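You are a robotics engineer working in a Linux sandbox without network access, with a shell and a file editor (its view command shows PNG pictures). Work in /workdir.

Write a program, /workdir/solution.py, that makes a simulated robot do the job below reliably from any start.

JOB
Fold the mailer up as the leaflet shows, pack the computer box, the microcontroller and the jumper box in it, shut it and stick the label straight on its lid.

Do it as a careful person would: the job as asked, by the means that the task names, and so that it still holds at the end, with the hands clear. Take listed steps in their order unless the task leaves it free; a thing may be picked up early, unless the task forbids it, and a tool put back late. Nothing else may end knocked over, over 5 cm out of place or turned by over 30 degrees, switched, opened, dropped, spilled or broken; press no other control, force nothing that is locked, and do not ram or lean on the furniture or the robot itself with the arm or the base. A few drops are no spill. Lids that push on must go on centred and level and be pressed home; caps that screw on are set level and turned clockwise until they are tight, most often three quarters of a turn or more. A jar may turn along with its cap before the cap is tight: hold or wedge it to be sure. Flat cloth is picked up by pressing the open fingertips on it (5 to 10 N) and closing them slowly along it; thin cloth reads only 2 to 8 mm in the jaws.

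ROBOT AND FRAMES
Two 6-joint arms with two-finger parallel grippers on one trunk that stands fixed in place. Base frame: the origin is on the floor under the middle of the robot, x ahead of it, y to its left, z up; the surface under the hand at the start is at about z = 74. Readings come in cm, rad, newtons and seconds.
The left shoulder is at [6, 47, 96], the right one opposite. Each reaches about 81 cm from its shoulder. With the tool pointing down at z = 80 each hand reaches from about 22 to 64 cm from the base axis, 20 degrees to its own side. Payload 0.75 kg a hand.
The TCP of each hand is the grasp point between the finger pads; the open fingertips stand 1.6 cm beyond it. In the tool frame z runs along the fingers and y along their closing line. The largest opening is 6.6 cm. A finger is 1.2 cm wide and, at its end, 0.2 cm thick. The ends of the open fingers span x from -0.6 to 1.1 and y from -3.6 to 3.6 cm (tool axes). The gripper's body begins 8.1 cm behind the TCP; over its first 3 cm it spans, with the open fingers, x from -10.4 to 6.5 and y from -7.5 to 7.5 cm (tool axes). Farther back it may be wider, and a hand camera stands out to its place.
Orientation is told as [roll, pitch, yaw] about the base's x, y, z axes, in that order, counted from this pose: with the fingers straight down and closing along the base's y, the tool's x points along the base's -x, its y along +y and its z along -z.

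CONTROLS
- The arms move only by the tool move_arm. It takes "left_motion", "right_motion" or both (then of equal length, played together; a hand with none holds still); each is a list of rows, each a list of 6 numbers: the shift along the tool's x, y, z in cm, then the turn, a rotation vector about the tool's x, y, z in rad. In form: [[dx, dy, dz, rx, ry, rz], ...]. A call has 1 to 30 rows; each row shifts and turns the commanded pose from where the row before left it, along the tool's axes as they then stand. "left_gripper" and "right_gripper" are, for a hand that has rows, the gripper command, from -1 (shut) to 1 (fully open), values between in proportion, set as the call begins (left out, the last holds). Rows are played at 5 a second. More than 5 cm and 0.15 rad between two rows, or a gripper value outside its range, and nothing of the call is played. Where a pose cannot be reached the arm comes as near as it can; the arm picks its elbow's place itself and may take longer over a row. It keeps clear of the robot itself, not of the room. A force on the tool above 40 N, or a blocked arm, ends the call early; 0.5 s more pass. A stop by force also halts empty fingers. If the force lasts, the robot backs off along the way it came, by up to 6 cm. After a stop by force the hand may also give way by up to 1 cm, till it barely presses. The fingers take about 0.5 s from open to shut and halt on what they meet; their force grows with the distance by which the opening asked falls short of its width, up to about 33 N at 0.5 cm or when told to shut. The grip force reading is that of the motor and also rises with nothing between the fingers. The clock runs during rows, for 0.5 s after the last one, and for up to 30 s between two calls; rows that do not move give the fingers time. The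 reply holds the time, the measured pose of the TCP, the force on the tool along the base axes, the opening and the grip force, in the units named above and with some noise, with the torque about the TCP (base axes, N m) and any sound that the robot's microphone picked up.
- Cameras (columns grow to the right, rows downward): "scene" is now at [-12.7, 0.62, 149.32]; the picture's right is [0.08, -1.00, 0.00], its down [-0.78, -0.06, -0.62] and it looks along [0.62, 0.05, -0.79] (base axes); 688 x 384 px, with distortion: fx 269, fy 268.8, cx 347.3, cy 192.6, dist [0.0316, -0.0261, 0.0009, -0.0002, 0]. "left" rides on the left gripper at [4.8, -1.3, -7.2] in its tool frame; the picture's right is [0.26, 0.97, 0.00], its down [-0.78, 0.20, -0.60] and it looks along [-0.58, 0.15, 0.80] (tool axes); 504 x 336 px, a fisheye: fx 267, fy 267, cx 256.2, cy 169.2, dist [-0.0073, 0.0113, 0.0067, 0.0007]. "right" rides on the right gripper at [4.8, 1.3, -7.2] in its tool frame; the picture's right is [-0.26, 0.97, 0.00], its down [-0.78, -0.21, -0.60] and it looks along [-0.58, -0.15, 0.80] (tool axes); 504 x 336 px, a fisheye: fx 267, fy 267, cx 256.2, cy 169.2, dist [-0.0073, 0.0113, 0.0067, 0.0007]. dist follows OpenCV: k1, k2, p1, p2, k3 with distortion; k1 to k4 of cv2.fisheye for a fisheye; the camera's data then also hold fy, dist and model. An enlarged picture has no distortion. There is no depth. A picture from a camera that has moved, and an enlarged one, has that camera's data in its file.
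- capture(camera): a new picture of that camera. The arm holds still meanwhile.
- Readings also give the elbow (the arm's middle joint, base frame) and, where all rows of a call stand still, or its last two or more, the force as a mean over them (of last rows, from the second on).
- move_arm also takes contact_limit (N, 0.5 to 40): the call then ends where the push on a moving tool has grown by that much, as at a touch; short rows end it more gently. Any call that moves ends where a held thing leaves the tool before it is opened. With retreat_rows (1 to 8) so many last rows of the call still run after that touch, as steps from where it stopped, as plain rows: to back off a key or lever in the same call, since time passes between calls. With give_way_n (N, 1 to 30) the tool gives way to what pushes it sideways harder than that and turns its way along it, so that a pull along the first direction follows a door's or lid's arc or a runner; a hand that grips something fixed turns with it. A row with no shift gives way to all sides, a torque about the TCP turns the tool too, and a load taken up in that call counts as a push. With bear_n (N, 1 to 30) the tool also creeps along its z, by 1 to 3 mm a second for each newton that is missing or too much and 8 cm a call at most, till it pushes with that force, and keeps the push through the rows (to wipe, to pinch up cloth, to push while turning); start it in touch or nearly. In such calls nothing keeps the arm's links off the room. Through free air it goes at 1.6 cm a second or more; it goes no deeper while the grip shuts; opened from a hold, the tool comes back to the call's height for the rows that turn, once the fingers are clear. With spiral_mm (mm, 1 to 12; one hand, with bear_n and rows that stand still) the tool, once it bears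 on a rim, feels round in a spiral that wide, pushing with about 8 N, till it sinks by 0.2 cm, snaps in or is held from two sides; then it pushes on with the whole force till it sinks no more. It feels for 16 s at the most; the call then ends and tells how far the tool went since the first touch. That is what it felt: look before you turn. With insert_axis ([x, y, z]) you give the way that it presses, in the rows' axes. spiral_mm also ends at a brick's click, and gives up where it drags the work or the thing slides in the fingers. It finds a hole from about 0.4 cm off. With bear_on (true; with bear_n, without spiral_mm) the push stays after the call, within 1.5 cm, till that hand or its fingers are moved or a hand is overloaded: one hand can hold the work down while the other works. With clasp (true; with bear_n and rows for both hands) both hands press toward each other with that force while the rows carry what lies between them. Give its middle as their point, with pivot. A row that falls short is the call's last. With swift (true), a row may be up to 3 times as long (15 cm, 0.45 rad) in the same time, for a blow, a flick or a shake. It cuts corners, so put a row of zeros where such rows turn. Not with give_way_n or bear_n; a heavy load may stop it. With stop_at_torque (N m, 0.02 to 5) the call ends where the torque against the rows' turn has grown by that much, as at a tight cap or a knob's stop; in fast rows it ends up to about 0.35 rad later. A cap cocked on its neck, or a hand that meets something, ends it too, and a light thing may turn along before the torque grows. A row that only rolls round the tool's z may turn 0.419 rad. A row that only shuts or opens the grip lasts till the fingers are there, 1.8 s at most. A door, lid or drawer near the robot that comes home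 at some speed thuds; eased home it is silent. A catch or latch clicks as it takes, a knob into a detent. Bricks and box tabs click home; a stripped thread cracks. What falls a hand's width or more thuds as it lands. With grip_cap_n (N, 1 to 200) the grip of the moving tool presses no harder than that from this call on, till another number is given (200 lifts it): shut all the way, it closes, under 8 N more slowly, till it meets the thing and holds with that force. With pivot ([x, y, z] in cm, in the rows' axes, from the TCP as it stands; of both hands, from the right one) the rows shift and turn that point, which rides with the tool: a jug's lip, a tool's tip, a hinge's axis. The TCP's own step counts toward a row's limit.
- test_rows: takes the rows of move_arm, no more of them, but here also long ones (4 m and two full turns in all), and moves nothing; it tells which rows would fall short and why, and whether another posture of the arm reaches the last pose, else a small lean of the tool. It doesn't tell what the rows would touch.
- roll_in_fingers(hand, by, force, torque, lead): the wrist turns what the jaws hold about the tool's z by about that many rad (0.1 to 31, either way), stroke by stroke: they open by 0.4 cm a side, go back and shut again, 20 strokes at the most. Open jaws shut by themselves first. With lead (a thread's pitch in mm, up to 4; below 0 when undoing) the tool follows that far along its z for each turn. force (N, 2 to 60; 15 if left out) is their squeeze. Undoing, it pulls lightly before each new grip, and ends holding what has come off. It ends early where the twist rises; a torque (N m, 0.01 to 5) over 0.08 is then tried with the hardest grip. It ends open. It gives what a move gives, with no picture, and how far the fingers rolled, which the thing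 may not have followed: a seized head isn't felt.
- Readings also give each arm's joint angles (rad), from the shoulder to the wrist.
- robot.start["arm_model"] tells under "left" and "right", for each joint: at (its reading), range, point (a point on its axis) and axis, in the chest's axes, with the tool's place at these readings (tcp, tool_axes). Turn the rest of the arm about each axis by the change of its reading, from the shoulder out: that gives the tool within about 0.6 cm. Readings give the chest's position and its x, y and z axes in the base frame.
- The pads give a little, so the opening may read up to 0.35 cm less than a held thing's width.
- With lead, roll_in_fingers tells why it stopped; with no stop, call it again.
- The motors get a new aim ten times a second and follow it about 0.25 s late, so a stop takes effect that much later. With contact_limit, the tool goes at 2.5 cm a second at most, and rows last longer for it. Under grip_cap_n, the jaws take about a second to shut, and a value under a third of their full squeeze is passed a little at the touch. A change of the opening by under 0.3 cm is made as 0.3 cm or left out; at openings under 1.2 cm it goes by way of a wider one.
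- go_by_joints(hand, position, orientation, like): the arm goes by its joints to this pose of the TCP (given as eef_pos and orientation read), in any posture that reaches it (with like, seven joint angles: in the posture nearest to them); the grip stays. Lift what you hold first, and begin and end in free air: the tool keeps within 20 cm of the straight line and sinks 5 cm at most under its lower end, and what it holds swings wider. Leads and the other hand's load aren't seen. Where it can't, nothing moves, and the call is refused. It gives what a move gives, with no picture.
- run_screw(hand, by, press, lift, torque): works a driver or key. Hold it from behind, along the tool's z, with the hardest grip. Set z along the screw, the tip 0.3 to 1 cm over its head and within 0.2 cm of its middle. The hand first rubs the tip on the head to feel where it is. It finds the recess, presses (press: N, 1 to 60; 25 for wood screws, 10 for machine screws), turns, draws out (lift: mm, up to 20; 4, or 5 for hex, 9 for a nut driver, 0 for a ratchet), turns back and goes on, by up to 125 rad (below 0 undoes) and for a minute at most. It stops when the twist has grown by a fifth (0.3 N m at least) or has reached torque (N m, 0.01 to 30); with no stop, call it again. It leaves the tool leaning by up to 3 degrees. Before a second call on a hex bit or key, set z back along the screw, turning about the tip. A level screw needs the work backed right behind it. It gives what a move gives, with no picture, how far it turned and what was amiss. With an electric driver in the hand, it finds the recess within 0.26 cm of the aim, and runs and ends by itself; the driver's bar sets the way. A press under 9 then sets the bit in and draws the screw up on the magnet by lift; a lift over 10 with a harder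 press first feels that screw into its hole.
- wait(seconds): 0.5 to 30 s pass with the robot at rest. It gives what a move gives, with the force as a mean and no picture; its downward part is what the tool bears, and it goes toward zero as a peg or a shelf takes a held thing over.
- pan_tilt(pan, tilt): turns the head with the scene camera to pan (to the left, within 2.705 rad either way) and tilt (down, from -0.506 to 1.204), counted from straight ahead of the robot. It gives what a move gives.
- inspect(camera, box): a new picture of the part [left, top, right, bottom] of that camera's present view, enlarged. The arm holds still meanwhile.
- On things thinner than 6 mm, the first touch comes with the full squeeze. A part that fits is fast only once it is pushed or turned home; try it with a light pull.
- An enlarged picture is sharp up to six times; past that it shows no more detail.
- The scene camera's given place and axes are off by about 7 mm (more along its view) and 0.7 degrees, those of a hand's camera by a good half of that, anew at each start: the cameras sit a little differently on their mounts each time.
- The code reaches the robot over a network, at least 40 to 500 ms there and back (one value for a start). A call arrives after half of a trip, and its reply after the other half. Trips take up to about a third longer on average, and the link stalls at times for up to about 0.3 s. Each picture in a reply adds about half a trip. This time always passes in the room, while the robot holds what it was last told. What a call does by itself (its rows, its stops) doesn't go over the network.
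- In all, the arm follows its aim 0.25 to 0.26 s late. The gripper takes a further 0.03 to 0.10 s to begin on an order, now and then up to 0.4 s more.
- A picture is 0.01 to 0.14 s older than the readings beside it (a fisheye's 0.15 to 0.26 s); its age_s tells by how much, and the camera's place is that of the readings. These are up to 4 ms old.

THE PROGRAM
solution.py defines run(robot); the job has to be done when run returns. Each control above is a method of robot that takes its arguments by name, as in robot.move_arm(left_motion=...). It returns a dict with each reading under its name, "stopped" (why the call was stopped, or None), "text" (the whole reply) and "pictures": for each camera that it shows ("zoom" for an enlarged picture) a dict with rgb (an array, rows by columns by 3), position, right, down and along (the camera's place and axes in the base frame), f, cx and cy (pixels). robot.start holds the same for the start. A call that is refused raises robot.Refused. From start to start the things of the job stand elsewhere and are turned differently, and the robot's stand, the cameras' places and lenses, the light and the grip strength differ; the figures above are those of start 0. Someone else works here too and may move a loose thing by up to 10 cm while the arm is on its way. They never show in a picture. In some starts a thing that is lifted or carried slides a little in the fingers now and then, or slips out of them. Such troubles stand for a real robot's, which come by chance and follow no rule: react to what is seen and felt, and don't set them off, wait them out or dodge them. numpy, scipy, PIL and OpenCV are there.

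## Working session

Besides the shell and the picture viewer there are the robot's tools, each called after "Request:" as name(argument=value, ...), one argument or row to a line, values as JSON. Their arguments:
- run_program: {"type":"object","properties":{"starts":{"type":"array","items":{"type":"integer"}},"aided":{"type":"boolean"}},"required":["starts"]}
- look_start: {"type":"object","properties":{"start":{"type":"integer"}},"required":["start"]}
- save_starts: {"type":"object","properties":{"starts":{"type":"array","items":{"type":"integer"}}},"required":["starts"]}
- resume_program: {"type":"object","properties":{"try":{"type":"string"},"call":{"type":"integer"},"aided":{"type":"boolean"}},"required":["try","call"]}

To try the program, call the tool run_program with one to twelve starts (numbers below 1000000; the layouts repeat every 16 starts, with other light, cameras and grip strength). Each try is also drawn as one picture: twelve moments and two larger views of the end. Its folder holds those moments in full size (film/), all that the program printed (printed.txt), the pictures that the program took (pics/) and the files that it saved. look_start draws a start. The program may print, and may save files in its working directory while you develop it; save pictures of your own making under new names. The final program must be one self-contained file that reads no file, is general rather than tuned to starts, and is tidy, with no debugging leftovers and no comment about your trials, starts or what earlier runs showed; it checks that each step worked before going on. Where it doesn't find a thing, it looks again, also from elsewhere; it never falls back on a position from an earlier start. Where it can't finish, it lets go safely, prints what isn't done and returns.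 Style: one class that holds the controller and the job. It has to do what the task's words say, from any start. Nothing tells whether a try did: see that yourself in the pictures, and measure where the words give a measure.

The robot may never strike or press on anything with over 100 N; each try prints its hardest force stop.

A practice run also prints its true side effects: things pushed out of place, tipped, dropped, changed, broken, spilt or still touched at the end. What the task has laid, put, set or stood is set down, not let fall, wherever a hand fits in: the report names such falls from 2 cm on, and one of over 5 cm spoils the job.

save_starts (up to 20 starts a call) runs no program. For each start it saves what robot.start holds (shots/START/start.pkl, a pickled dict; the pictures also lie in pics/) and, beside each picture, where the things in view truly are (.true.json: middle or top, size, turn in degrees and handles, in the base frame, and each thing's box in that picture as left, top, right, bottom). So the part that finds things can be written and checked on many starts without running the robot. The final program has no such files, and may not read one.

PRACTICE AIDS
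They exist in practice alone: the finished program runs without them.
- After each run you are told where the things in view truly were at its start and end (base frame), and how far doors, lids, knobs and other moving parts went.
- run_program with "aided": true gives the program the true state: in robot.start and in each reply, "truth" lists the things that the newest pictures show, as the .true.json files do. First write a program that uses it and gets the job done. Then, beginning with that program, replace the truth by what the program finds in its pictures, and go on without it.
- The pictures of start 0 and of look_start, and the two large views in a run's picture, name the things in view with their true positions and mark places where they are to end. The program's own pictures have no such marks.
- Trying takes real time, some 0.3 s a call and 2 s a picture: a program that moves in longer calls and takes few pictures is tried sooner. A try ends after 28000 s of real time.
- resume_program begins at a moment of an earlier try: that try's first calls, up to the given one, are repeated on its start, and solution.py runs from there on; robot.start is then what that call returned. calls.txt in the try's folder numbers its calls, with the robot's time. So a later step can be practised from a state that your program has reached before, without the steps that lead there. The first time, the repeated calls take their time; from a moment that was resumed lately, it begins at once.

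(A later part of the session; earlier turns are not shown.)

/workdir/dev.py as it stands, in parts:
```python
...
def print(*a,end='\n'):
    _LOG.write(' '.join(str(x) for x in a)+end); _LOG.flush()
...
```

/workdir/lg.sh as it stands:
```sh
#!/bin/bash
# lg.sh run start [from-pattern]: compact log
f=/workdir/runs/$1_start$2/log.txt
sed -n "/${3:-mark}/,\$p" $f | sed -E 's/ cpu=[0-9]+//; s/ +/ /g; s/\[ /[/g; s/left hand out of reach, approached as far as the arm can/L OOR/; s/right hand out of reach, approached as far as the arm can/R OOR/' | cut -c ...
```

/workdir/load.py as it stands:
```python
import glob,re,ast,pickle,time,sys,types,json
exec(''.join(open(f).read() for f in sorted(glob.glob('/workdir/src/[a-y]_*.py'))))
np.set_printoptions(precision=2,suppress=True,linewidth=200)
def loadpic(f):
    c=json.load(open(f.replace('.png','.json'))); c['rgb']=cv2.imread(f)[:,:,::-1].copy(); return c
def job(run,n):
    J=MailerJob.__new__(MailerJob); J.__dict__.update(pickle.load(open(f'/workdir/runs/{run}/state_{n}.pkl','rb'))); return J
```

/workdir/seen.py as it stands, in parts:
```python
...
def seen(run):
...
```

```bash
cd /workdir && for s in 5 7 15 8 0 1 12 2 11 4 6 9; do echo "#### $s"; ./lg.sh 079 $s mark 230 | grep -E "NOTE|setback|^ at |BAD|Not done|job is done|limit" | grep -v "heard: a click\|heard a click" | cut -c1-220; done
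```

```text
#### 5
 BAD thing [51.3, 25.5, 74.8] -107.0 0
setback: the computer box is not in the hand
 at check:1325 < carry:1333 < _f:1828 < move_aside:1568
 setback M [27.0, 8.5] -9.0 {}
 NOTE 292 roll_side:1268<lock_side:1624 ['heard: click, click']
 NOTE 396 roll_side:1269<lock_side:1624 ['heard: click, click']
 NOTE 429 travel:518<carry:1337 ['stopped in row 5 (left hand): the held thing left the tool; the commanded pose is now the measured one']
setback: the computer box is not in the hand
 at check:1325 < carry:1338 < _f:1828 < pack:1639
 setback M [33.1, 6.5] -6.0 {}
 NOTE 557 shut_lid:1435<shut:1661 ['stopped in row 4 (left hand): the held thing left the tool; the commanded pose is now the measured one']
The job is done.
#### 7
 NOTE 280 roll_side:1268<lock_side:1624 ['heard: click, click']
 NOTE 308 fold_ear:1184<turn_ears_in:1596 ['stopped in row 2 (right hand): the force on the tool passed its limit at 40 N (the readings are from after the stop); the commanded pose is now the measured one']
 NOTE 309 fold_ear:1185<turn_ears_in:1596 ['stopped in row 11 (right hand): the force on the tool passed its limit at 44 N (the readings are from after the stop); the commanded pose is now the measured one']
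 BAD thing [41.7, 25.7, 74.8] -75.0 0
setback: the computer box is no longer where it was
 at carry:1330 < _f:1828 < pack:1639 < persist:1534
 setback M [33.4, 6.2] -6.0 {}
 NOTE 584 shut_lid:1433<shut:1661 ['stopped in row 4 (left hand): the force on the tool passed its limit at 47 N (the readings are from after the stop); the commanded pose is now the measured one']
 NOTE 586 shut_lid:1434<shut:1661 ['stopped in row 11 (left hand): the force on the tool passed its limit at 45 N (the readings are from after the stop); the commanded pose is now the measured one']
 NOTE 596 shut_lid:1442<shut:1661 ['stopped in row 7 (left hand): the held thing left the tool; the commanded pose is now the measured one']
 BAD place
 BAD place
 BAD place
 BAD place
 BAD place
setback: the mailer was lost from sight
 at locate:953 < settle:1066 < shut:1662 < persist:1534
 setback M [28.9, 10.6] -12.0 {'Llid wing': 75}
 BAD place
 BAD place
 BAD place
 BAD place
 BAD place
setback: the mailer was lost from sight
 at locate:953 < settle:1066 < shut:1656 < persist:1534
 setback M [28.9, 10.6] -12.0 {}
Not done: shutting the lid; sticking the label on
#### 15
 NOTE 281 roll_side:1268<lock_side:1624 ['heard: click, click']
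 NOTE 391 set_grip:367<roll_side:1265 ['heard: click, click']
 BAD thing [52.3, 22.0, 74.8] -78.0 0
 BAD thing [52.3, 22.0, 74.8] -78.0 0
 NOTE 529 shut_lid:1435<shut:1661 ['stopped in row 4 (left hand): the held thing left the tool; the commanded pose is now the measured one']
 BAD place
 BAD place
 BAD place
 BAD place
 BAD place
setback: the mailer was lost from sight
 at locate:953 < stick_label:1671 < persist:1534
 setback M [35.0, 4.0] -6.0 {}
 BAD place
 BAD place
 BAD place
 BAD place
 BAD place
setback: the mailer was lost from sight
 at locate:953 < settle:1066 < stick_label:1668 < persist:1534
 setback M [35.0, 4.0] -6.0 {}
Not done: sticking the label on
#### 8
 NOTE 293 roll_side:1268<lock_side:1624 ['heard: click, click']
setback: the tabs of a side did not stay in their slots
 at lock_side:1631 < persist:1534
 setback M [34.6, -1.3] -6.0 {}
 NOTE 441 roll_side:1256<lock_side:1624 ['stopped in row 4 (right hand): the force on the tool passed its limit at 43 N (the readings are from after the stop); the commanded pose is now the measured one']
 NOTE 458 set_grip:367<roll_side:1272 ['stopped in row 1 (right hand): the force on the tool passed its limit at 40 N (the readings are from after the stop); the commanded pose is now the measured one']
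 NOTE 468 set_grip:367<roll_side:1272 ['stopped in row 1 (right hand): the force on the tool passed its limit at 40 N (the readings are from after the stop); the commanded pose is now the measured one']
setback: the tabs of a side did not stay in their slots
 at lock_side:1631 < persist:1534 < persist:1820 < run:1690
 setback M [36.6, 3.3] -7.0 {}
Not done: locking the side on the right; packing the computer box; packing the microcontroller; packing the jumper box; folding the left wing; folding the right wing; shutting the lid; sticking the label on
#### 0
 NOTE 71 slide_mailer:1033<settle:1072 ['stopped in row 7 (right hand): the force on the tool passed its limit at 40 N (the readings are from after the stop); the commanded pose is now the measured one']
 NOTE 274 roll_side:1268<lock_side:1624 ['heard: click, click']
 NOTE 377 roll_side:1268<lock_side:1624 ['stopped in row 7 (right hand): the force on the tool passed its limit at 44 N (the readings are from after the stop); the commanded pose is now the measured one']
 NOTE 395 roll_side:1268<lock_side:1624 ['heard: click, click']
 NOTE 541 shut_lid:1439<shut:1661 ["R OOR: row 1 (row 1: the arm would meet the robot's body; short by 0.5 cm and 0.035 rad)"]
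 BAD place
 BAD place
 BAD place
 BAD place
 BAD place
setback: the mailer was lost from sight
 at locate:953 < stick_label:1671 < persist:1534
 setback M [33.5, -1.1] -8.0 {}
 BAD place
 BAD place
 BAD place
 BAD place
 BAD place
setback: the mailer was lost from sight
 at locate:953 < settle:1066 < stick_label:1668 < persist:1534
 setback M [33.5, -1.1] -8.0 {}
Not done: sticking the label on
#### 1
 NOTE 290 roll_side:1268<lock_side:1624 ['heard: click, click']
 NOTE 396 roll_side:1268<lock_side:1624 ['stopped in row 7 (right hand): the force on the tool passed its limit at 42 N (the readings are from after the stop); the commanded pose is now the measured one']
 NOTE 414 roll_side:1268<lock_side:1624 ['heard: click, click']
The job is done.
#### 12
 NOTE 266 roll_side:1268<lock_side:1624 ['heard: click, click']
 NOTE 336 raise_side:1202<stand_side:1608 ['stopped in row 10 (right hand): the force on the tool passed its limit at 40 N (the readings are from after the stop); the commanded pose is now the measured one']
setback: a side panel did not come up
 at stand_side:1612 < persist:1534
 setback M [34.3, 2.5] -4.0 {'Rinner': 2}
 NOTE 421 roll_side:1268<lock_side:1624 ['stopped in row 7 (right hand): the force on the tool passed its limit at 47 N (the readings are from after the stop); the commanded pose is now the measured one']
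 NOTE 430 roll_side:1268<lock_side:1624 ['heard: click, click']
 BAD thing [57.7, 8.5, 74.8] -174.0 0
 BAD thing [57.7, 8.5, 74.8] -174.0 0
 NOTE 572 shut_lid:1435<shut:1661 ['stopped in row 3 (left hand): the held thing left the tool; the commanded pose is now the measured one']
The job is done.
#### 2
 NOTE 275 roll_side:1268<lock_side:1624 ['heard: click, click']
 NOTE 395 set_grip:367<roll_side:1265 ['heard: click, click']
setback: a wing did not stay in
 at turn_wing_in:1653 < persist:1534
 setback M [33.1, 9.6] -29.0 {}
setback: a wing did not stay in
 at turn_wing_in:1653 < persist:1534 < persist:1820 < run:1690
 setback M [33.2, 9.0] -8.0 {}
Not done: folding the right wing; shutting the lid; sticking the label on
#### 11
setback: the fingers missed an ear
 at stand_wall:1580 < persist:1534
 setback M [34.0, 8.8] -9.0 {}
 NOTE 350 roll_side:1268<lock_side:1624 ['heard: click, click']
 NOTE 456 set_grip:367<roll_side:1265 ['heard: click, click']
 BAD thing [47.4, 22.7, 74.8] -70.0 0
 BAD thing [47.4, 22.7, 74.8] -70.0 0
 NOTE 584 pin:550<hold_wall:1363 ["R OOR: row 3 (row 3: the arm would meet the robot's body; short by 0.3 cm and 0.0 rad)"]
 NOTE 607 shut_lid:1435<shut:1661 ['stopped in row 4 (left hand): the held thing left the tool; the commanded pose is now the measured one']
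The job is done.
#### 4
setback: the tabs of a side did not stay in their slots
 at lock_side:1631 < persist:1534
 setback M [33.9, 7.8] -6.0 {}
 NOTE 362 roll_side:1268<lock_side:1624 ['heard: click, click']
setback: a side panel did not come up
 at stand_side:1612 < persist:1534
 setback M [35.0, 6.8] -5.0 {}
setback: the tabs of a side did not stay in their slots
 at lock_side:1631 < persist:1534
 setback M [34.8, 8.3] -5.0 {}
 NOTE 566 glide:363<roll_side:1263 ['stopped in row 3 (right hand): the held thing left the tool; the commanded pose is now the measured one']
 NOTE 580 roll_side:1268<lock_side:1624 ['heard: click, click']
setback: the lid did not stay shut
 at shut:1665 < persist:1534
 setback M [34.1, 6.9] -7.0 {}
== mark 760 limit t=1405.0
#### 6
 NOTE 308 roll_side:1268<lock_side:1624 ['heard: click, click']
 NOTE 433 seat_side:1284<lock_side:1625 ['heard: click, click']
 BAD place
 BAD thing [29.7, 2.6, 80.4] -97.0 2
Not done: the label does not show straight on the lid.
#### 9
 NOTE 91 slide_mailer:1033<settle:1072 ['stopped in row 4 (right hand): the force on the tool passed its limit at 40 N (the readings are from after the stop); the commanded pose is now the measured one']
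setback: a side panel did not come up
 at stand_side:1612 < persist:1534
 setback M [34.5, 8.9] -6.0 {}
 NOTE 330 set_grip:367<roll_side:1265 ['heard: click, click']
 NOTE 455 set_grip:367<roll_side:1265 ['heard: click, click']
 NOTE 603 shut_lid:1435<shut:1661 ['stopped in row 3 (left hand): the held thing left the tool; the commanded pose is now the measured one']
The job is done.
```

```bash
cd /workdir && cat src/c_see.py src/d_survey.py
```

```text
    # ---- pictures ----

    @staticmethod
    def camera(picture):
        return dict(rgb=picture['rgb'], maps={}, position=vec(*picture['position']), fisheye=picture.get('model') == 'fisheye',
                    axes=np.c_[picture['right'], picture['down'], picture['along']], dist=list(picture.get('dist', [0] * 5)),
                    focus=vec(picture['f'], picture.get('fy', picture['f'])), centre=vec(picture['cx'], picture['cy']))

    def corrected(self, h, q, cam, offset, mount):
        """A hand's camera, moved from where it is read to where the joint offsets and its mount truly put it."""
        (p, R, _, _), (p2, R2, _, _) = self.forward(h, q), self.forward(h, q + offset)
        cam = shifted(cam, np.r_[R @ mount[:3], R @ mount[3:]])
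        return shifted(cam, np.r_[p2 - p, rotvec(R2 @ R.T)], p)

    def hand_view(self, h):
        cam = self.camera(self.call('capture', camera=NAME[h])['pictures'][NAME[h]])
        return self.corrected(h, self.joints(h) - self.offset[h], cam, self.offset[h], self.mount[h])

    def aim_head(self, pan, tilt):
        self.call('pan_tilt', pan=pan, tilt=tilt)
        self.scene = self.camera(self.call('capture', camera='scene')['pictures']['scene'])

    def wide_view(self):
        return shifted(self.camera(self.call('capture', camera='scene')['pictures']['scene']), self.scene_error)

    def scene_view(self, points, margin=0):
        """An enlarged scene picture that holds all these points, with a margin round them."""
        points = np.concatenate([points + vec(x, y, 0) * margin for x in (-1, 1) for y in (-1, 1)])
        pixels, size = project(self.scene, points), vec(*self.scene['rgb'].shape[1::-1])
        half = size / 2 * np.clip((np.ptp(pixels, axis=0) / size).max(), 1 / 6, 1)
        middle = np.clip((pixels.min(0) + pixels.max(0)) / 2, half, size - half)
        box = [int(v) for v in np.r_[middle - half, middle + half]]
        return shifted(self.camera(self.call('inspect', camera='scene', box=box)['pictures']['zoom']), self.scene_error)

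    @staticmethod
    def tint(cam, kind):
        """How much of a thing's colour each pixel has, and which pixels are too bright to show a hand."""
        maps = cam['maps']
        if not maps:
            maps['rgb'] = cv2.GaussianBlur(cam['rgb'].astype(np.float32), (0, 0), 0.8)
            maps['light'] = maps['rgb'].sum(2)
            maps['lit'] = (maps['light'] > 0.3 * np.percentile(maps['light'], 75)).astype(np.float32)
        if kind == 'label':
            return cv2.morphologyEx(maps['rgb'].min(2), cv2.MORPH_CLOSE, np.ones((5, 5))) / 400, np.ones_like(maps['lit'])
        if kind not in maps:
            maps[kind] = maps['rgb'] @ np.float32(TINTS[kind][0]) / (maps['light'] + 30)
        return maps[kind], maps['lit']

    def edges(self, cam, kind, pixels, across, reach):
        """Where a colour ends on lines across an expected edge: the pixels, which were found and which were in plain view."""
        tint, lit = self.tint(cam, kind)
        steps = np.arange(-round(reach) - 3, round(reach) + 3.1, 0.5)
        line = pixels[:, None] + across[:, None] * steps[:, None]
        value, lit = sample(tint, line), sample(lit, line) > 0.5
        drop = (value[:, :-8] + value[:, 2:-6] - value[:, 6:-2] - value[:, 8:]) / 2 * lit[:, 8:] * lit[:, :-8]
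        best, inside = drop.argmax(1), ((pixels > 4) & (pixels < vec(*tint.shape[::-1]) - 4)).all(1)
        found = inside & (drop.max(1) > 0.04) & (best > 0) & (best < drop.shape[1] - 1)
        return pixels + across * steps[best + 4][:, None], found, inside & lit.all(1)

    @staticmethod
    def silhouette(cam, parts, step):
        """Points on the outline that convex parts have together, as weights on their corners; and the outline's direction."""
        points = np.concatenate(parts)
        seen = (points - cam['position']) @ cam['axes']
        flat, pick, rows, hulls, first = seen[:, :2] / seen[:, 2:], np.eye(len(points)), [], [], 0
        for part in parts:
            hull = first + cv2.convexHull(np.float32(1000 * flat[first:first + len(part)]), returnPoints=False).ravel()
            hulls.append((flat[hull], flat[np.roll(hull, -1)] - flat[hull]))
            first += len(part)
            for a, b in zip(hull, np.roll(hull, -1)):
                count = int(np.linalg.norm(points[a] - points[b]) / step)
                rows += [((1 - t) * pick[a] + t * pick[b], pick[b] - pick[a]) for t in (np.arange(count) + 0.5) / max(count, 1)]
        weights, along = map(np.array, zip(*rows))
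        at, out = (weights @ seen)[:, :2] / (weights @ seen)[:, 2:], (along @ flat)[:, ::-1] * [1, -1]
        probe = at + out / (np.linalg.norm(out, axis=1)[:, None] + 1e-9) * 0.4 / seen[:, 2].mean()
        free = np.ones(len(at), bool)
        for start, side in hulls:
            free &= (((probe[:, None] - start) * side[:, ::-1] * [-1, 1]).sum(2) < 0).any(1)
        return weights[free], along[free]

    def fit_shape(self, cam, kind, shape, start, spread, reaches, step=0.4):
        """Fit the values of which `shape` makes convex parts to where a colour ends; also tells the share of outline that agrees."""
        values = start = np.array(start, float)
        for reach in reaches:
            parts = shape(values)
            weights, along = self.silhouette(cam, parts, step)
            points = np.concatenate(parts)
            scale = cam['focus'][0] / np.linalg.norm(points.mean(0) - cam['position'])
            pixels = project(cam, weights @ points)
            across = (project(cam, (weights + 0.01 * along) @ points) - pixels)[:, ::-1] * [1, -1]
            across /= np.linalg.norm(across, axis=1)[:, None] + 1e-9
            target, found, visible = self.edges(cam, kind, pixels, across, max(2, reach * scale))
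            if found.sum() < 12:
                return values, 0
            trust = 1 / (1 + np.maximum(0, (weights @ points)[found, 2] - points[:, 2].min() - RIM) / 4)

            def misses(v):
                off = ((project(cam, weights[found] @ np.concatenate(shape(v))) - target[found]) * across[found]).sum(1)
                return np.r_[trust * off * 10 / scale, (v - start) / spread]

            fit = least_squares(misses, values, loss='cauchy', f_scale=max(1, 3 * reach), x_scale=spread, max_nfev=6)
            values = fit.x
        return values, (np.abs(fit.fun[:len(trust)]) < 1.8).sum() / max((visible | found).sum(), 0.4 * len(found))

    @staticmethod
    def top_view(cam, image, height):
        """A picture as from straight above, true for what lies at this height over the table."""
        pixels = project(cam, np.c_[GRID.reshape(-1, 2), np.full(GRID[..., 0].size, TABLE + height)])
        inside = ((pixels > 0) & (pixels < image.shape[::-1])).all(1)
        return np.float32(sample(image, pixels) * inside).reshape(GRID.shape[:2])

    @staticmethod
    def search(vote, outline, yaws, rim):
        """Where in a top view of votes from -1 to 1 a shape lies best: its score and its place (x, y, yaw)."""
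        half, best = int(2 * np.linalg.norm(outline, axis=1).max()) + rim, (0, None)
        vote = cv2.copyMakeBorder(np.float32(vote), half, half, half, half, cv2.BORDER_CONSTANT)
        for yaw in yaws:
            points = (outline @ about('z', yaw)[:2, :2].T * 2 + half)[:, ::-1].round().astype(np.int32)
            inside = cv2.fillPoly(np.zeros((2 * half + 1,) * 2, np.float32), [points], 1)
            shape = 2 * inside - cv2.dilate(inside, np.ones((2 * rim + 1,) * 2))
            score = cv2.matchTemplate(vote, shape, cv2.TM_CCORR) / np.abs(shape).sum()
            if score.max() > best[0]:
                best = score.max(), vec(*GRID[np.unravel_index(score.argmax(), score.shape)], yaw)
        return best

    @staticmethod
    def outline_samples(step=0.6):
        """Points along the flat blank's outline and the outward normals there."""
        points, normals = [], []
        for a, b in zip(OUTLINE, OUTLINE[1:]):
            length, along = np.linalg.norm(b - a), unit(b - a + 1e-9)
            for d in np.linspace(0.4, length - 0.4, max(0, int((length - 0.4) / step))):
                points.append((*(a + along * d), CARD))
                normals.append((-along[1], along[0], 0))
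        return np.array(points), np.array(normals)

    def match_outline(self, cam, place, reach):
        """Find where the card ends beside each point of the blank's outline: (points, pixels, pixel normals)."""
        points, normals = self.outline_samples()
        normals = normals @ about('z', place[2]).T
        points[((cam['position'] - self.to_world(points, place)) * normals).sum(1) > 0, 2] = 0
        world = self.to_world(points, place)
        pixels = project(cam, world)
        across = (project(cam, world + 0.1 * np.cross(normals, [0, 0, 1])) - pixels)[:, ::-1] * [-1, 1]
        across /= np.linalg.norm(across, axis=1)[:, None] + 1e-9
        across *= np.sign(((project(cam, world + 0.1 * normals) - pixels) * across).sum(1))[:, None]
        pixels, found, _ = self.edges(cam, 'card', pixels, across, reach)
        return points[found], pixels[found], across[found]

    def outline_misses(self, cam, place, matches):
        points, pixels, across = matches
        return ((project(cam, self.to_world(points, place)) - pixels) * across).sum(1)

    def search_blank(self, cam):
        """The flat blank's rough place, from its shape in a top view of the table."""
        brown, lit = (self.top_view(cam, image, 0) for image in self.tint(cam, 'card'))
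        light, (x, y) = self.top_view(cam, cam['maps']['light'], 0), GRID.transpose(2, 0, 1)
        lit *= light > 0.5 * np.percentile(light[(np.abs(y) < 55) & (x > 0)], 70)
        grey, card = np.percentile(brown[(lit > 0) & (np.abs(y) < 30) & (x > 0) & (x < 60)], [20, 80])
        score, place = self.search(np.clip(2 * (brown - grey) / (card - grey) - 1, -1, 1) * lit, OUTLINE, range(-45, 46, 3), 4)
        self.card_levels = grey, card
        return place if score > 0.4 else None

    def fit_blank(self, cam, place):
        """The flat blank's exact place near a rough one, or None."""
        for reach in (14, 7, 3, 3):
            matches = self.match_outline(cam, place, reach)
            if len(matches[0]) < 40:
                return None
            fit = least_squares(lambda p: self.outline_misses(cam, p, matches), place, loss='cauchy', f_scale=reach / 3)
            place = fit.x
        return place if (np.abs(fit.fun) < 2).sum() > 70 else None

    def fit_camera(self, cam):
        """Outline matches in a picture from a camera whose pose is known only to some degrees."""
        brown, lit = self.tint(cam, 'card')
        turns = np.radians(np.mgrid[-9:10:3, -9:10:3, -9:10:3].reshape(3, -1).T)
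        points, normals = self.outline_samples(1.5)
        inner, outer = (self.to_world(points + side * normals) for side in (-0.9, 0.9))

        def contrast(turn):
            moved = shifted(cam, np.r_[0, 0, 0, turn])
            a, b = project(moved, inner), project(moved, outer)
            return (np.clip(sample(brown, a) - sample(brown, b), -0.1, 0.1) * sample(lit, a) * sample(lit, b)).sum()

        tries = []
        for turn in sorted(turns, key=contrast)[-3:]:
            change = np.r_[0, 0, 0, turn]
            for reach in (20, 10, 5, 3):
                matches = self.match_outline(shifted(cam, change), self.place, reach)
                fit = least_squares(lambda c: np.r_[self.outline_misses(shifted(cam, c), self.place, matches), c[:3] / 2, c[3:] * 7],
                                    change, loss='cauchy', f_scale=max(0.7, reach / 5), x_scale=[1, 1, 1, .03, .03, .03], max_nfev=8)
                change = fit.x
            tries.append(tuple(part[np.abs(fit.fun[:-6]) < 2] for part in matches))
        return max(tries, key=lambda matches: len(matches[0]))

    def solve_calibration(self, scene, shots):
        """Fit joint offsets, camera mounts and the blank's place to all pictures. Returns the share of points that fit."""
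        spread = np.r_[[0.04] * 6, [0.3] * 3, [0.006] * 3]
        spread = np.r_[spread, spread, [0.5] * 3, [0.008] * 3, 3, 3, 5]
        start = np.r_[np.zeros(30), self.place]

        def cameras(z):
            arm = {LEFT: z[:12], RIGHT: z[12:24]}
            return [shifted(scene, z[24:30])] + [self.corrected(h, q, cam, arm[h][:6], arm[h][6:]) for h, q, cam in shots]

        def misses(z):
            parts = [self.outline_misses(cam, z[30:], found) for cam, found in zip(cameras(z), matches)]
            return np.concatenate(parts + [2 * (z - start) / spread])

        matches = [self.match_outline(scene, self.place, 4)] + [self.fit_camera(cam) for _, _, cam in shots]
        z = least_squares(misses, start, loss='soft_l1', f_scale=3, x_scale=spread, max_nfev=12).x
        matches = [self.match_outline(cam, z[30:], 5) for cam in cameras(z)]
        fit = least_squares(misses, z, loss='soft_l1', x_scale=spread, max_nfev=8)
        z = fit.x
        for h, part in ((LEFT, z[:12]), (RIGHT, z[12:24])):
            self.goal[h] = self.goal[h][0] + part[:6] - self.offset[h], self.goal[h][1]
            self.offset[h], self.mount[h] = part[:6], part[6:]
        self.scene_error, self.place = z[24:30], z[30:]
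        return min((np.abs(self.outline_misses(cam, self.place, found)) < 2.5).sum() / max(len(found[0]), 70)
                   for cam, found in zip(cameras(z), matches))

    # ---- getting to know the scene ----

    def blank_view(self, place):
        corners = [(x, y, 0) for x in (-14, 31) for y in (-25, 25)]
        return self.scene_view(self.to_world(corners, place))

    def find_blank(self):
        """The flat blank's place and an enlarged picture of it."""
        for pan, tilt in ((0, 0.9), (0.25, 0.8), (-0.25, 1.0)):
            self.aim_head(pan, tilt)
            rough = self.search_blank(shifted(self.scene, self.scene_error))
            if rough is not None:
                view = self.blank_view(rough)
                place = self.fit_blank(view, rough)
                if place is not None:
                    return place, view
        raise Setback('the flat mailer was not found')

    def calibrate(self):
        """Look at the flat blank from several postures and work out where hands and cameras truly are."""
        views = [((0, 13, 14), 0, 0, 0), ((0, 18, 12), -95, 45, -90), ((2, 18, 12), -95, 45, 0), ((4, 14, 14), -90, 15, 90),
                 ((2, 15, 13), -60, 25, 0), ((2, 15, 14), -15, 30, 0)]
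        for _ in range(3):
            for h in NAME:
                self.jump(h, vec(30, 30 * h, 100), DOWN)
            self.scene_error = np.zeros(6)
            self.place, scene = self.find_blank()
            middle, shots = vec(max(self.place[0], 32), np.clip(self.place[1], -8, 8), TABLE), []
            for point, azimuth, tilt, roll in views:
                axes = {h: lean(azimuth * h, tilt, roll * h) for h in NAME}
                targets = {h: self.posture(h, middle + vec(1, h, 1) * point - axes[h] @ TIP, axes[h]) for h in NAME}
                targets = {h: [q] for h, q in targets.items() if q is not None}
                self.swing(targets, rest=1)
                for h in targets:
                    picture = self.call('capture', camera=NAME[h])['pictures'][NAME[h]]
                    shots.append((h, self.joints(h) - self.offset[h], self.camera(picture)))
            if self.solve_calibration(scene, shots) > 0.7:
                return
        raise Setback('the hands could not be calibrated on the blank')

    def find_strip(self):
        """How far the free part of the table reaches: right to the mat, left to the card frames and ahead to the leaflet."""
        cam, (x, y) = self.wide_view(), GRID.transpose(2, 0, 1)
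        known = np.zeros(x.shape, np.uint8)
        for outline in [self.to_world(np.c_[OUTLINE, 0 * OUTLINE[:, 0]])] + [corners(*thing)[:4] for thing in self.things.items()]:
            cv2.fillPoly(known, [np.int32(2 * (outline[:, :2] - GRID[0, 0]))[:, ::-1]], 1)
        open_table = (self.top_view(cam, self.tint(cam, 'card')[1], 0) > 0.9) & (cv2.dilate(known, np.ones((7, 7))) == 0)
        beside, ahead = open_table & (x > 28) & (x < 53), open_table & (x > 52) & (np.abs(y - self.things['label'][1] - 28) < 15)
        green = self.top_view(cam, self.tint(cam, 'mat')[0], 0.6) > TINTS['mat'][1]
        brown = self.top_view(cam, self.tint(cam, 'card')[0], 1.5) > 0.3 * self.card_levels[0] + 0.7 * self.card_levels[1]
        light = self.top_view(cam, cam['maps']['light'], 0)
        white = light > 1.18 * np.percentile(light[ahead & (x < 60)], 80)
        right = y[0, ((green & beside).sum(0) > 6) & (y[0] < self.place[1] - 15)]
        left = y[0, ((brown & beside).sum(0) > 4) & (y[0] > self.place[1] + 15)]
        back = x[((white & ahead).sum(1) > 8) & (x[:, 0] > self.things['label'][0] + 20), 0]
        self.strip = right.max(initial=-99) + 0.5, left.min(initial=99) - 0.5, back.min(initial=75) - 0.5

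    def fit_thing(self, cam, name, pose, reaches=(1.2, 0.6, 0.3, 0.2)):
        """A thing's exact pose near a rough one, or None."""
        values, share = self.fit_shape(cam, name, lambda v: [corners(name, vec(v[0], v[1], pose[2], v[2]))],
                                       pose[[0, 1, 3]], vec(2, 2, 20), reaches, 0.25)
        return vec(values[0], values[1], pose[2], values[2]) if share > 0.55 else None

    def search_thing(self, cam, name, height):
        """A thing's rough pose on the free part of the table, or None."""
        tint, lit = (self.top_view(cam, image, height + SIZES[name][2] * 0.7) for image in self.tint(cam, name))
        x, y = GRID.transpose(2, 0, 1)
        allowed = (x > 19) & (x < 74) & (y > self.strip[0] - 6) & (y < self.strip[1] + 12)
        if name == 'label':
            allowed &= (x < 60) & (y < self.place[1] - 10)
            vote = np.interp(tint, np.percentile(tint[allowed], [10, 99.5]), [-1, 1])
        else:
            vote = np.clip((tint - TINTS[name][1]) / 0.04, -1, 1) * lit
            vote[self.top_view(cam, self.tint(cam, 'mat')[0], 0.6) > 0.09 + 0.05 * (name == 'jumper box')] = -1
        yaws = range(-130, -49, 5) if name == 'label' else range(-90, 90, 9)
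        score, place = self.search(np.where(allowed, vote, -1), corners(name, np.zeros(4))[:4, :2], yaws, 2)
        return vec(place[0], place[1], TABLE + height, place[2]) if score > (0.47 if name == 'label' else 0.3) else None

    def views(self):
        """Pictures of the table: from the head with the hands out of its way, then from each hand."""
        for out in (37, 45):
            for h in NAME:
                self.park(h, out)
            yield self.wide_view()
        for h in NAME:
            self.travel(h, (vec(38, self.place[1] + 19 * h, TABLE + 27), lean(0, 25, 180)), 6.6)
            yield self.hand_view(h)
            self.park(h)

    def find(self, name):
        """Find one of the goods, or the label and with it its feeder."""
        for cam in self.views():
            pose = self.search_thing(cam, name, SIZES['feeder'][2] if name == 'label' else 0)
            if pose is not None:
                pose = self.fit_thing(cam if cam['fisheye'] else self.scene_view(corners(name, pose), 4), name, pose)
            if pose is not None:
                self.things[name] = pose
                if name == 'label':
                    self.things['feeder'] = vec(pose[0] - 6 * sind(pose[3]), pose[1] + 6 * cosd(pose[3]), TABLE, pose[3] + 90)
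                return pose
        raise Setback(f'the {name} was not found')

    def overlap(self, cam, vote, place, angles, slack=0):
        """How well the mailer's shape covers what looks like card when shifted by up to `slack` cells, and that shift."""
        mask = np.zeros(vote.shape, np.float32)
        for slab in slabs(angles):
            hull = cv2.convexHull(np.int32(4 * project(cam, self.to_world(slab, place)) - 6))
            cv2.fillConvexPoly(mask, hull, 1, shift=4)
        shape = 1.5 * mask - 0.5 * cv2.dilate(mask, np.ones((7, 7)))
        score = cv2.matchTemplate(cv2.copyMakeBorder(vote, *[slack] * 4, cv2.BORDER_CONSTANT), shape, cv2.TM_CCORR)
        return score.max(), 4 * (vec(*np.unravel_index(score.argmax(), score.shape)[::-1]) - slack)

    def fit_mailer(self, cam, doubtful):
        """The part-folded mailer's place and crease angles in a picture, and the share of its outline that agrees."""
        (brown, lit), (grey, card) = self.tint(cam, 'card'), self.card_levels
        vote = np.float32(np.clip(4 * (brown - grey) / (card - grey) - 2, -1, 1) * lit)
        vote, place, angles = cv2.resize(vote, None, fx=0.25, fy=0.25, interpolation=cv2.INTER_AREA), self.place, dict(self.angles)
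        for turns in (range(-24, 25, 4), range(-3, 4, 2)):
            tries = [(*self.overlap(cam, vote, place + (0, 0, turn), angles, 24), turn) for turn in turns]
            _, shift, turn = max(tries, key=lambda found: found[0])
            origin, *ends = project(cam, self.to_world((0, 0, 3), place) + np.eye(3)[[2, 0, 1]] * [1, 1, 0])
            place = place + (*np.linalg.solve((ends - origin).T, shift), turn)
            for panel, (low, high) in doubtful.items():
                angles[panel] = max(np.linspace(low, high, 1 + int((high - low) / 5)), key=lambda angle: self.overlap(
                    cam, vote, place, {**angles, panel: angle})[0] - 0.05 * abs(angle - self.angles.get(panel, 0)))
        upright = [panel for panel in (('wall', BACK), ('wall', FRONT)) if angles.get(panel, 0) > 50]
        fluted = [panel for panel in FLUTED if ('wall', FRONT) in upright and panel in {('wall', FRONT), *doubtful}]
        tall = ['lid'] if self.is_locked(LEFT) and self.is_locked(RIGHT) else upright[:1]
        loose = [panel for panel in dict.fromkeys([*doubtful, *tall]) if panel not in fluted]

        def shape(v):
            return [self.to_world(slab, v[:3]) for slab in slabs({**angles, **dict(zip(loose, v[3:]))})]

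        if ('wall', FRONT) in upright:
            angles['wall', FRONT] = max(angles['wall', FRONT], 75)
        values, share = self.fit_shape(cam, 'card', shape, [*place, *(angles.get(panel, 0) for panel in loose)],
                                       vec(2, 2, 8, *[3] * len(loose)), (1.2, 0.6, 0.3), 0.6)
        angles.update(zip(loose, values[3:]))
        for panel in fluted:
            tries = range(50, 101) if panel[0] == 'wall' else range(-40, 115, 2)
            score, angle = max((self.fluting(cam, values[:3], {**angles, panel: a}, panel), a) for a in tries)
            angles[panel] = angle if score > 0.05 else self.angles.get(panel, 0)
        return values[:3], angles, share

    def fluting(self, cam, place, angles, panel):
        """How plainly the dashes of cut corrugated card show where a panel's upper edge would lie."""
        edge = np.array(FLUTED[panel])
        line = np.concatenate([np.linspace(a, b, int(10 * np.linalg.norm(b - a))) for a, b in zip(edge, edge[1:])])
        points = self.to_world(folded(panel, np.c_[line, np.full(len(line), CARD / 2)], angles), place)
        light = np.array([sample(cam['maps']['light'], project(cam, points + (shift, 0, 0))) for shift in (-0.08, 0, 0.08)])
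        return np.minimum(np.abs(light[:, 4:] - light[:, :-4]) / (light[:, 4:] + light[:, :-4] + 60), 0.12).mean(1).max()

    def is_locked(self, h):
        return self.angles.get(('top', h), 0) > 75

    def locate(self, doubtful=None):
        """See where the mailer is now. Creases named with a range of angles are looked for all over that range."""
        for margin in (3, 11, 4, 16, 4):
            view = self.scene_view(self.to_world(np.concatenate(slabs(self.angles))), margin)
            place, angles, share = self.fit_mailer(view, doubtful or {})
            moved = np.linalg.norm(place[:2] - self.place[:2])
            if share > 0.4 or margin > 10:
                self.place = place
            if share > 0.55 and margin < 10 and moved < 4:
                self.angles = angles
                return
        raise Setback('the mailer was lost from sight')
```

```bash
cd /workdir && for s in 15 0 6 5; do echo "#### $s"; ./lg.sh 079 $s "stick_label" 170 | head -22; done
```

```text
#### 15
== mark 547 stick_label () t=1206.9
 [549] locate [35.1 4.3 -6.2] err [0.1 0.3 -0.2] share 0.89 
 [553] label scene [46.5 -22.1 -80.3] err [0.3 0.3 0.7]
 [555] label hand [46.6 -22. -80.5] err [0.4 0.4 0.5]
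 [553-559] peel_label 
 [560] locate [30.4 4.9 -10.1] err [-4.6 0.9 -4.1] share 0.20 
 BAD place
 [561] locate [35.2 4.3 -6.3] err [0.2 0.3 -0.3] share 0.48 
 BAD place
 [562] locate [35.2 4.3 -6.2] err [0.2 0.3 -0.2] share 0.50 
 BAD place
 [563] locate [32.5 6. -39.4] err [-2.5 2. -33.4] share 0.18 
 BAD place
 [564] locate [33.3 5.4 -59. ] err [-1.7 1.4 -53. ] share 0.22 
 BAD place
setback: the mailer was lost from sight
 at locate:953 < stick_label:1671 < persist:1534
 setback M [35.0, 4.0] -6.0 {}
 [571] locate [32.9 5.8 -50.8] err [-2.1 1.8 -44.8] share 0.21 
 BAD place
 [572] locate [33.8 5.3 -60.2] err [-1.2 1.3 -54.2] share 0.24 
 BAD place
#### 0
== mark 553 stick_label () t=1143.9
 [555] locate [33.7 -0.8 -8.2] err [0.2 0.3 -0.2] share 0.89 
 [559] label scene [41.6 -25.9 -89. ] err [0.5 0.3 -0. ]
 [561] label hand [41.6 -25.9 -89.3] err [0.5 0.3 -0.3]
 [559-565] peel_label 
 [566] locate [33.7 -0.8 -8.1] err [0.2 0.3 -0.1] share 0.54 
 BAD place
 [567] locate [33.7 -0.8 -8.2] err [0.2 0.3 -0.2] share 0.51 
 BAD place
 [568] locate [33.7 -0.8 -8.1] err [0.2 0.3 -0.1] share 0.52 
 BAD place
 [569] locate [33.5 -1. -11.2] err [-0. 0.1 -3.2] share 0.30 
 BAD place
 [570] locate [33.7 -0.8 -8.1] err [0.2 0.3 -0.1] share 0.53 
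 BAD place
setback: the mailer was lost from sight
 at locate:953 < stick_label:1671 < persist:1534
 setback M [33.5, -1.1] -8.0 {}
 [577] locate [33.7 -0.8 -8.1] err [0.2 0.3 -0.1] share 0.55 
 BAD place
 [578] locate [33.7 -0.8 -8.2] err [0.2 0.3 -0.2] share 0.51 
 BAD place
#### 6
== mark 569 stick_label () t=1151.0
 [571] locate [34.7 4.5 -4.5] err [1.1 -0. 0.5] share 0.90 
 [575] label scene [49.4 -22.1 -84. ] err [1.3 0.1 -0. ]
 [577] label hand [49.1 -22. -84.1] err [1. 0.2 -0.1]
 [575-581] peel_label 
 [582] locate [31.3 4.7 -5.4] err [-2.3 0.2 -0.4] share 0.58 
 BAD place
 [585] held label True [-1.67 -3.65 14.38] (array([-0.93, -1.63, 10.6 ]), np.float64(-1.6), 37, 585)
 [582-594] lay_label 
 [597] locate [34.7 4.5 -4.5] err [1.1 -0. 0.5] share 0.68 
 [598] label scene None err None
 BAD thing [29.7, 2.6, 80.4] -97.0 2
Not done: the label does not show straight on the lid.
== mark 598 end t=1215.1
#### 5
== mark 575 stick_label () t=1061.4
 [577] locate [33.5 6.1 -7.7] err [0.2 -0.2 -0.7] share 0.85 
 [581] label scene [41.8 -18.6 -89.6] err [0.1 -0.2 -0.6]
 [583] label hand [41.8 -18.9 -89.5] err [0.1 -0.5 -0.5]
 [581-587] peel_label 
 [588] locate [33.5 6.1 -7.7] err [0.2 -0.2 -0.7] share 0.82 winR:90/99
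 [592] held label True [-1.89 -3.33 10.13] (array([1.38, -1.68, 10.6 ]), np.float64(-7.3), 37, 592)
 [588-601] lay_label 
 [605] locate [33.5 5.7 -7.1] err [0.2 -0.1 -0.1] share 0.85 
 [606] label scene [33.7 3.8 80.9] err [0.2 -0.2 -0.1]
The job is done.
== mark 606 end t=1119.0
```

```bash
cd /workdir && cat pp.py && python3 pp.py 079_start15 549 560 && cp tmp/b.png tmp/a.png && python3 pp.py 079_start6 571 582 597
```

```text
from seen import *
def shots(run):
    calls=[l.split() for l in open(f'runs/{run}/calls.txt')]
    pics=[p for p in sorted(glob.glob(f'runs/{run}/pics/*.png')) if '/000_' not in p]
    sh=[int(c[0]) for c in calls if c[3] in('capture','inspect')]
    return dict(zip(sh[-len(pics):],pics))
if __name__=='__main__':
    ims=[]; cols=3; crop=(100,590)
    for x in sys.argv[1:]:
        if x.startswith('c'): cols=int(x[1:]); continue
        if x=='full': crop=(0,999); continue
        if 'start' in x: run=x; m=shots(run); continue
        lo,_,hi=x.partition('-')
        for n in ([n for n in m if int(lo)<=n<=int(hi)] if hi else [min(m,key=lambda n:abs(n-int(lo)))]):
            im=cv2.imread(m[n]); im=im[:,crop[0]:crop[1]].copy() if im.shape[1]>600 else im
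            cv2.putText(im,f'{run} {n}',(3,14),0,0.5,(0,255,0),1); ims.append(im)
    montage(ims,cols)
```

View /workdir/tmp/a.png

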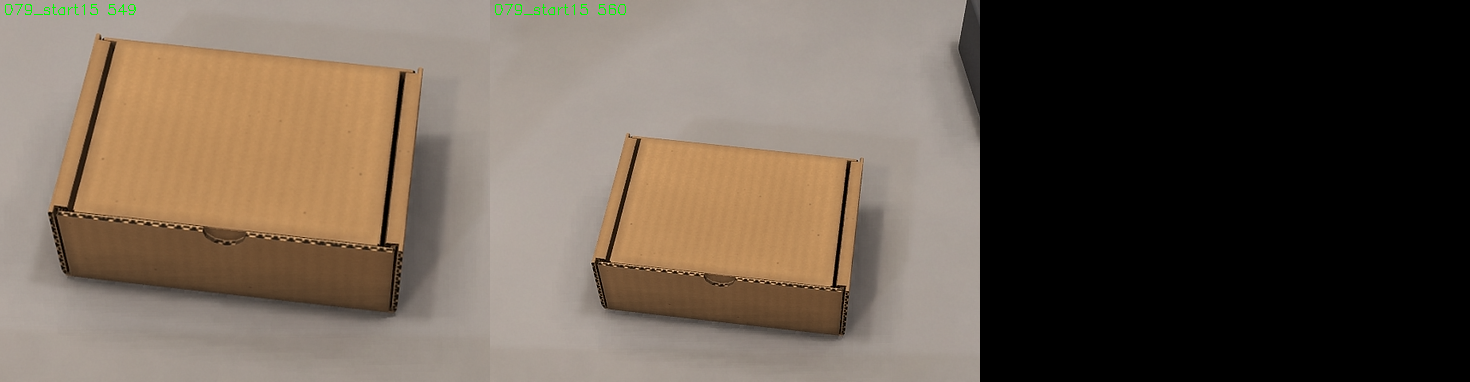

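View /workdir/tmp/b.png

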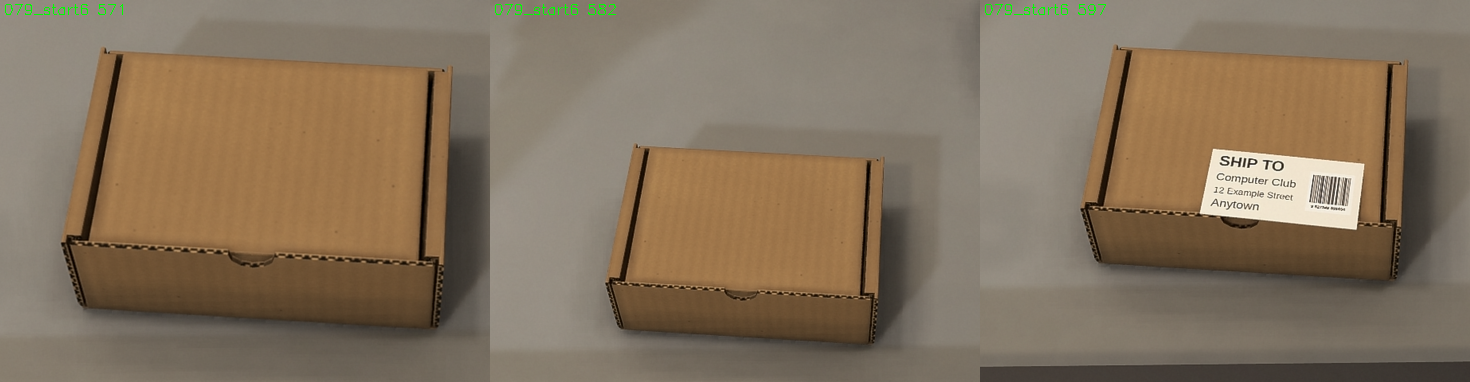

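```bash
cd /workdir && cat seen.py && cat > t40.py <<'E'
from seen import *
import pickle
def recs(run):
    f=open(f'runs/{run}/seen.pkl','rb'); out=[]
    while True:
        try: out.append(pickle.load(f))
        except EOFError: return out
for run,ns in (('079_start15',(544,549,560)),('079_start6',(566,571,582))):
    for r in recs(run):
        if r['kind'] in('mailer','lid0') and r['n']>=ns[0]-6 and r['n']<=ns[-1]: print(run,r['kind'],r['n'],{str(k):round(v) for k,v in r['angles'].items() if k in('lid','tuck') or k[0] in('wing','wall')})
E
python3 t40.py
```

```text
from load import *
import os
def seen(run):
    out=[]
    with open(f'/workdir/runs/{run}/seen.pkl','rb') as f:
        while True:
            try: out.append(pickle.load(f))
            except EOFError: break
    calls=[l.split() for l in open(f'/workdir/runs/{run}/calls.txt')]
    pics=sorted(glob.glob(f'/workdir/runs/{run}/pics/*.png')); pics=[p for p in pics if '/000_' not in p]
    shots=[int(c[0]) for c in calls if c[3] in('capture','inspect')]
    m=dict(zip(shots[-len(pics):],pics))
    for d in out: d['pic']=m.get(d['n']); d['run']=run
    return out
def cam_of(d): return shifted(MailerJob.camera(loadpic(d['pic'])),d['scene_error'])
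def montage(ims,cols,f='/workdir/tmp/b.png'):
    h=max(i.shape[0] for i in ims); w=max(i.shape[1] for i in ims); ims=[cv2.copyMakeBorder(i,0,h-i.shape[0],0,w-i.shape[1],0) for i in ims]
    ims+= [ims[0]*0]*(-len(ims)%cols); cv2.imwrite(f,np.vstack([np.hstack(ims[k:k+cols]) for k in range(0,len(ims),cols)]))
def pic(run,n,crop=(130,560)):
    d=[d for d in seen(run) if d['n']==n][0]; im=cv2.imread(d['pic'])[:,crop[0]:crop[1]].copy(); cv2.putText(im,f'{run} {n}',(3,14),0,0.5,(0,255,0),1); return im
if __name__=='__main__':
    a=sys.argv[1:]; ims=[]
    for x in a:
        if 'start' in x: run=x
        else: ims.append(pic(run,int(x)))
    montage(ims,3)
079_start15 mailer 545 {"('wall', 1)": 88, "('wall', -1)": 89, 'lid': 90, "('wing', 1)": 94, "('wing', -1)": 90, 'tuck': 90}
079_start15 lid0 545 {"('wall', 1)": 88, "('wall', -1)": 88, 'lid': 41, "('wing', 1)": 94, "('wing', -1)": 90, 'tuck': 90}
079_start15 mailer 549 {"('wall', 1)": 88, "('wall', -1)": 88, 'lid': 90, "('wing', 1)": 94, "('wing', -1)": 90, 'tuck': 90}
079_start15 mailer 560 {"('wall', 1)": 88, "('wall', -1)": 89, 'lid': -2, "('wing', 1)": 94, "('wing', -1)": 90, 'tuck': 90}
079_start6 mailer 567 {"('wall', 1)": 88, "('wall', -1)": 88, 'lid': 90, "('wing', 1)": 91, "('wing', -1)": 90, 'tuck': 90}
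079_start6 lid0 567 {"('wall', 1)": 88, "('wall', -1)": 89, 'lid': 93, "('wing', 1)": 91, "('wing', -1)": 90, 'tuck': 90}
079_start6 mailer 571 {"('wall', 1)": 88, "('wall', -1)": 89, 'lid': 90, "('wing', 1)": 91, "('wing', -1)": 90, 'tuck': 90}
079_start6 mailer 582 {"('wall', 1)": 88, "('wall', -1)": 89, 'lid': -2, "('wing', 1)": 91, "('wing', -1)": 90, 'tuck': 90}
```

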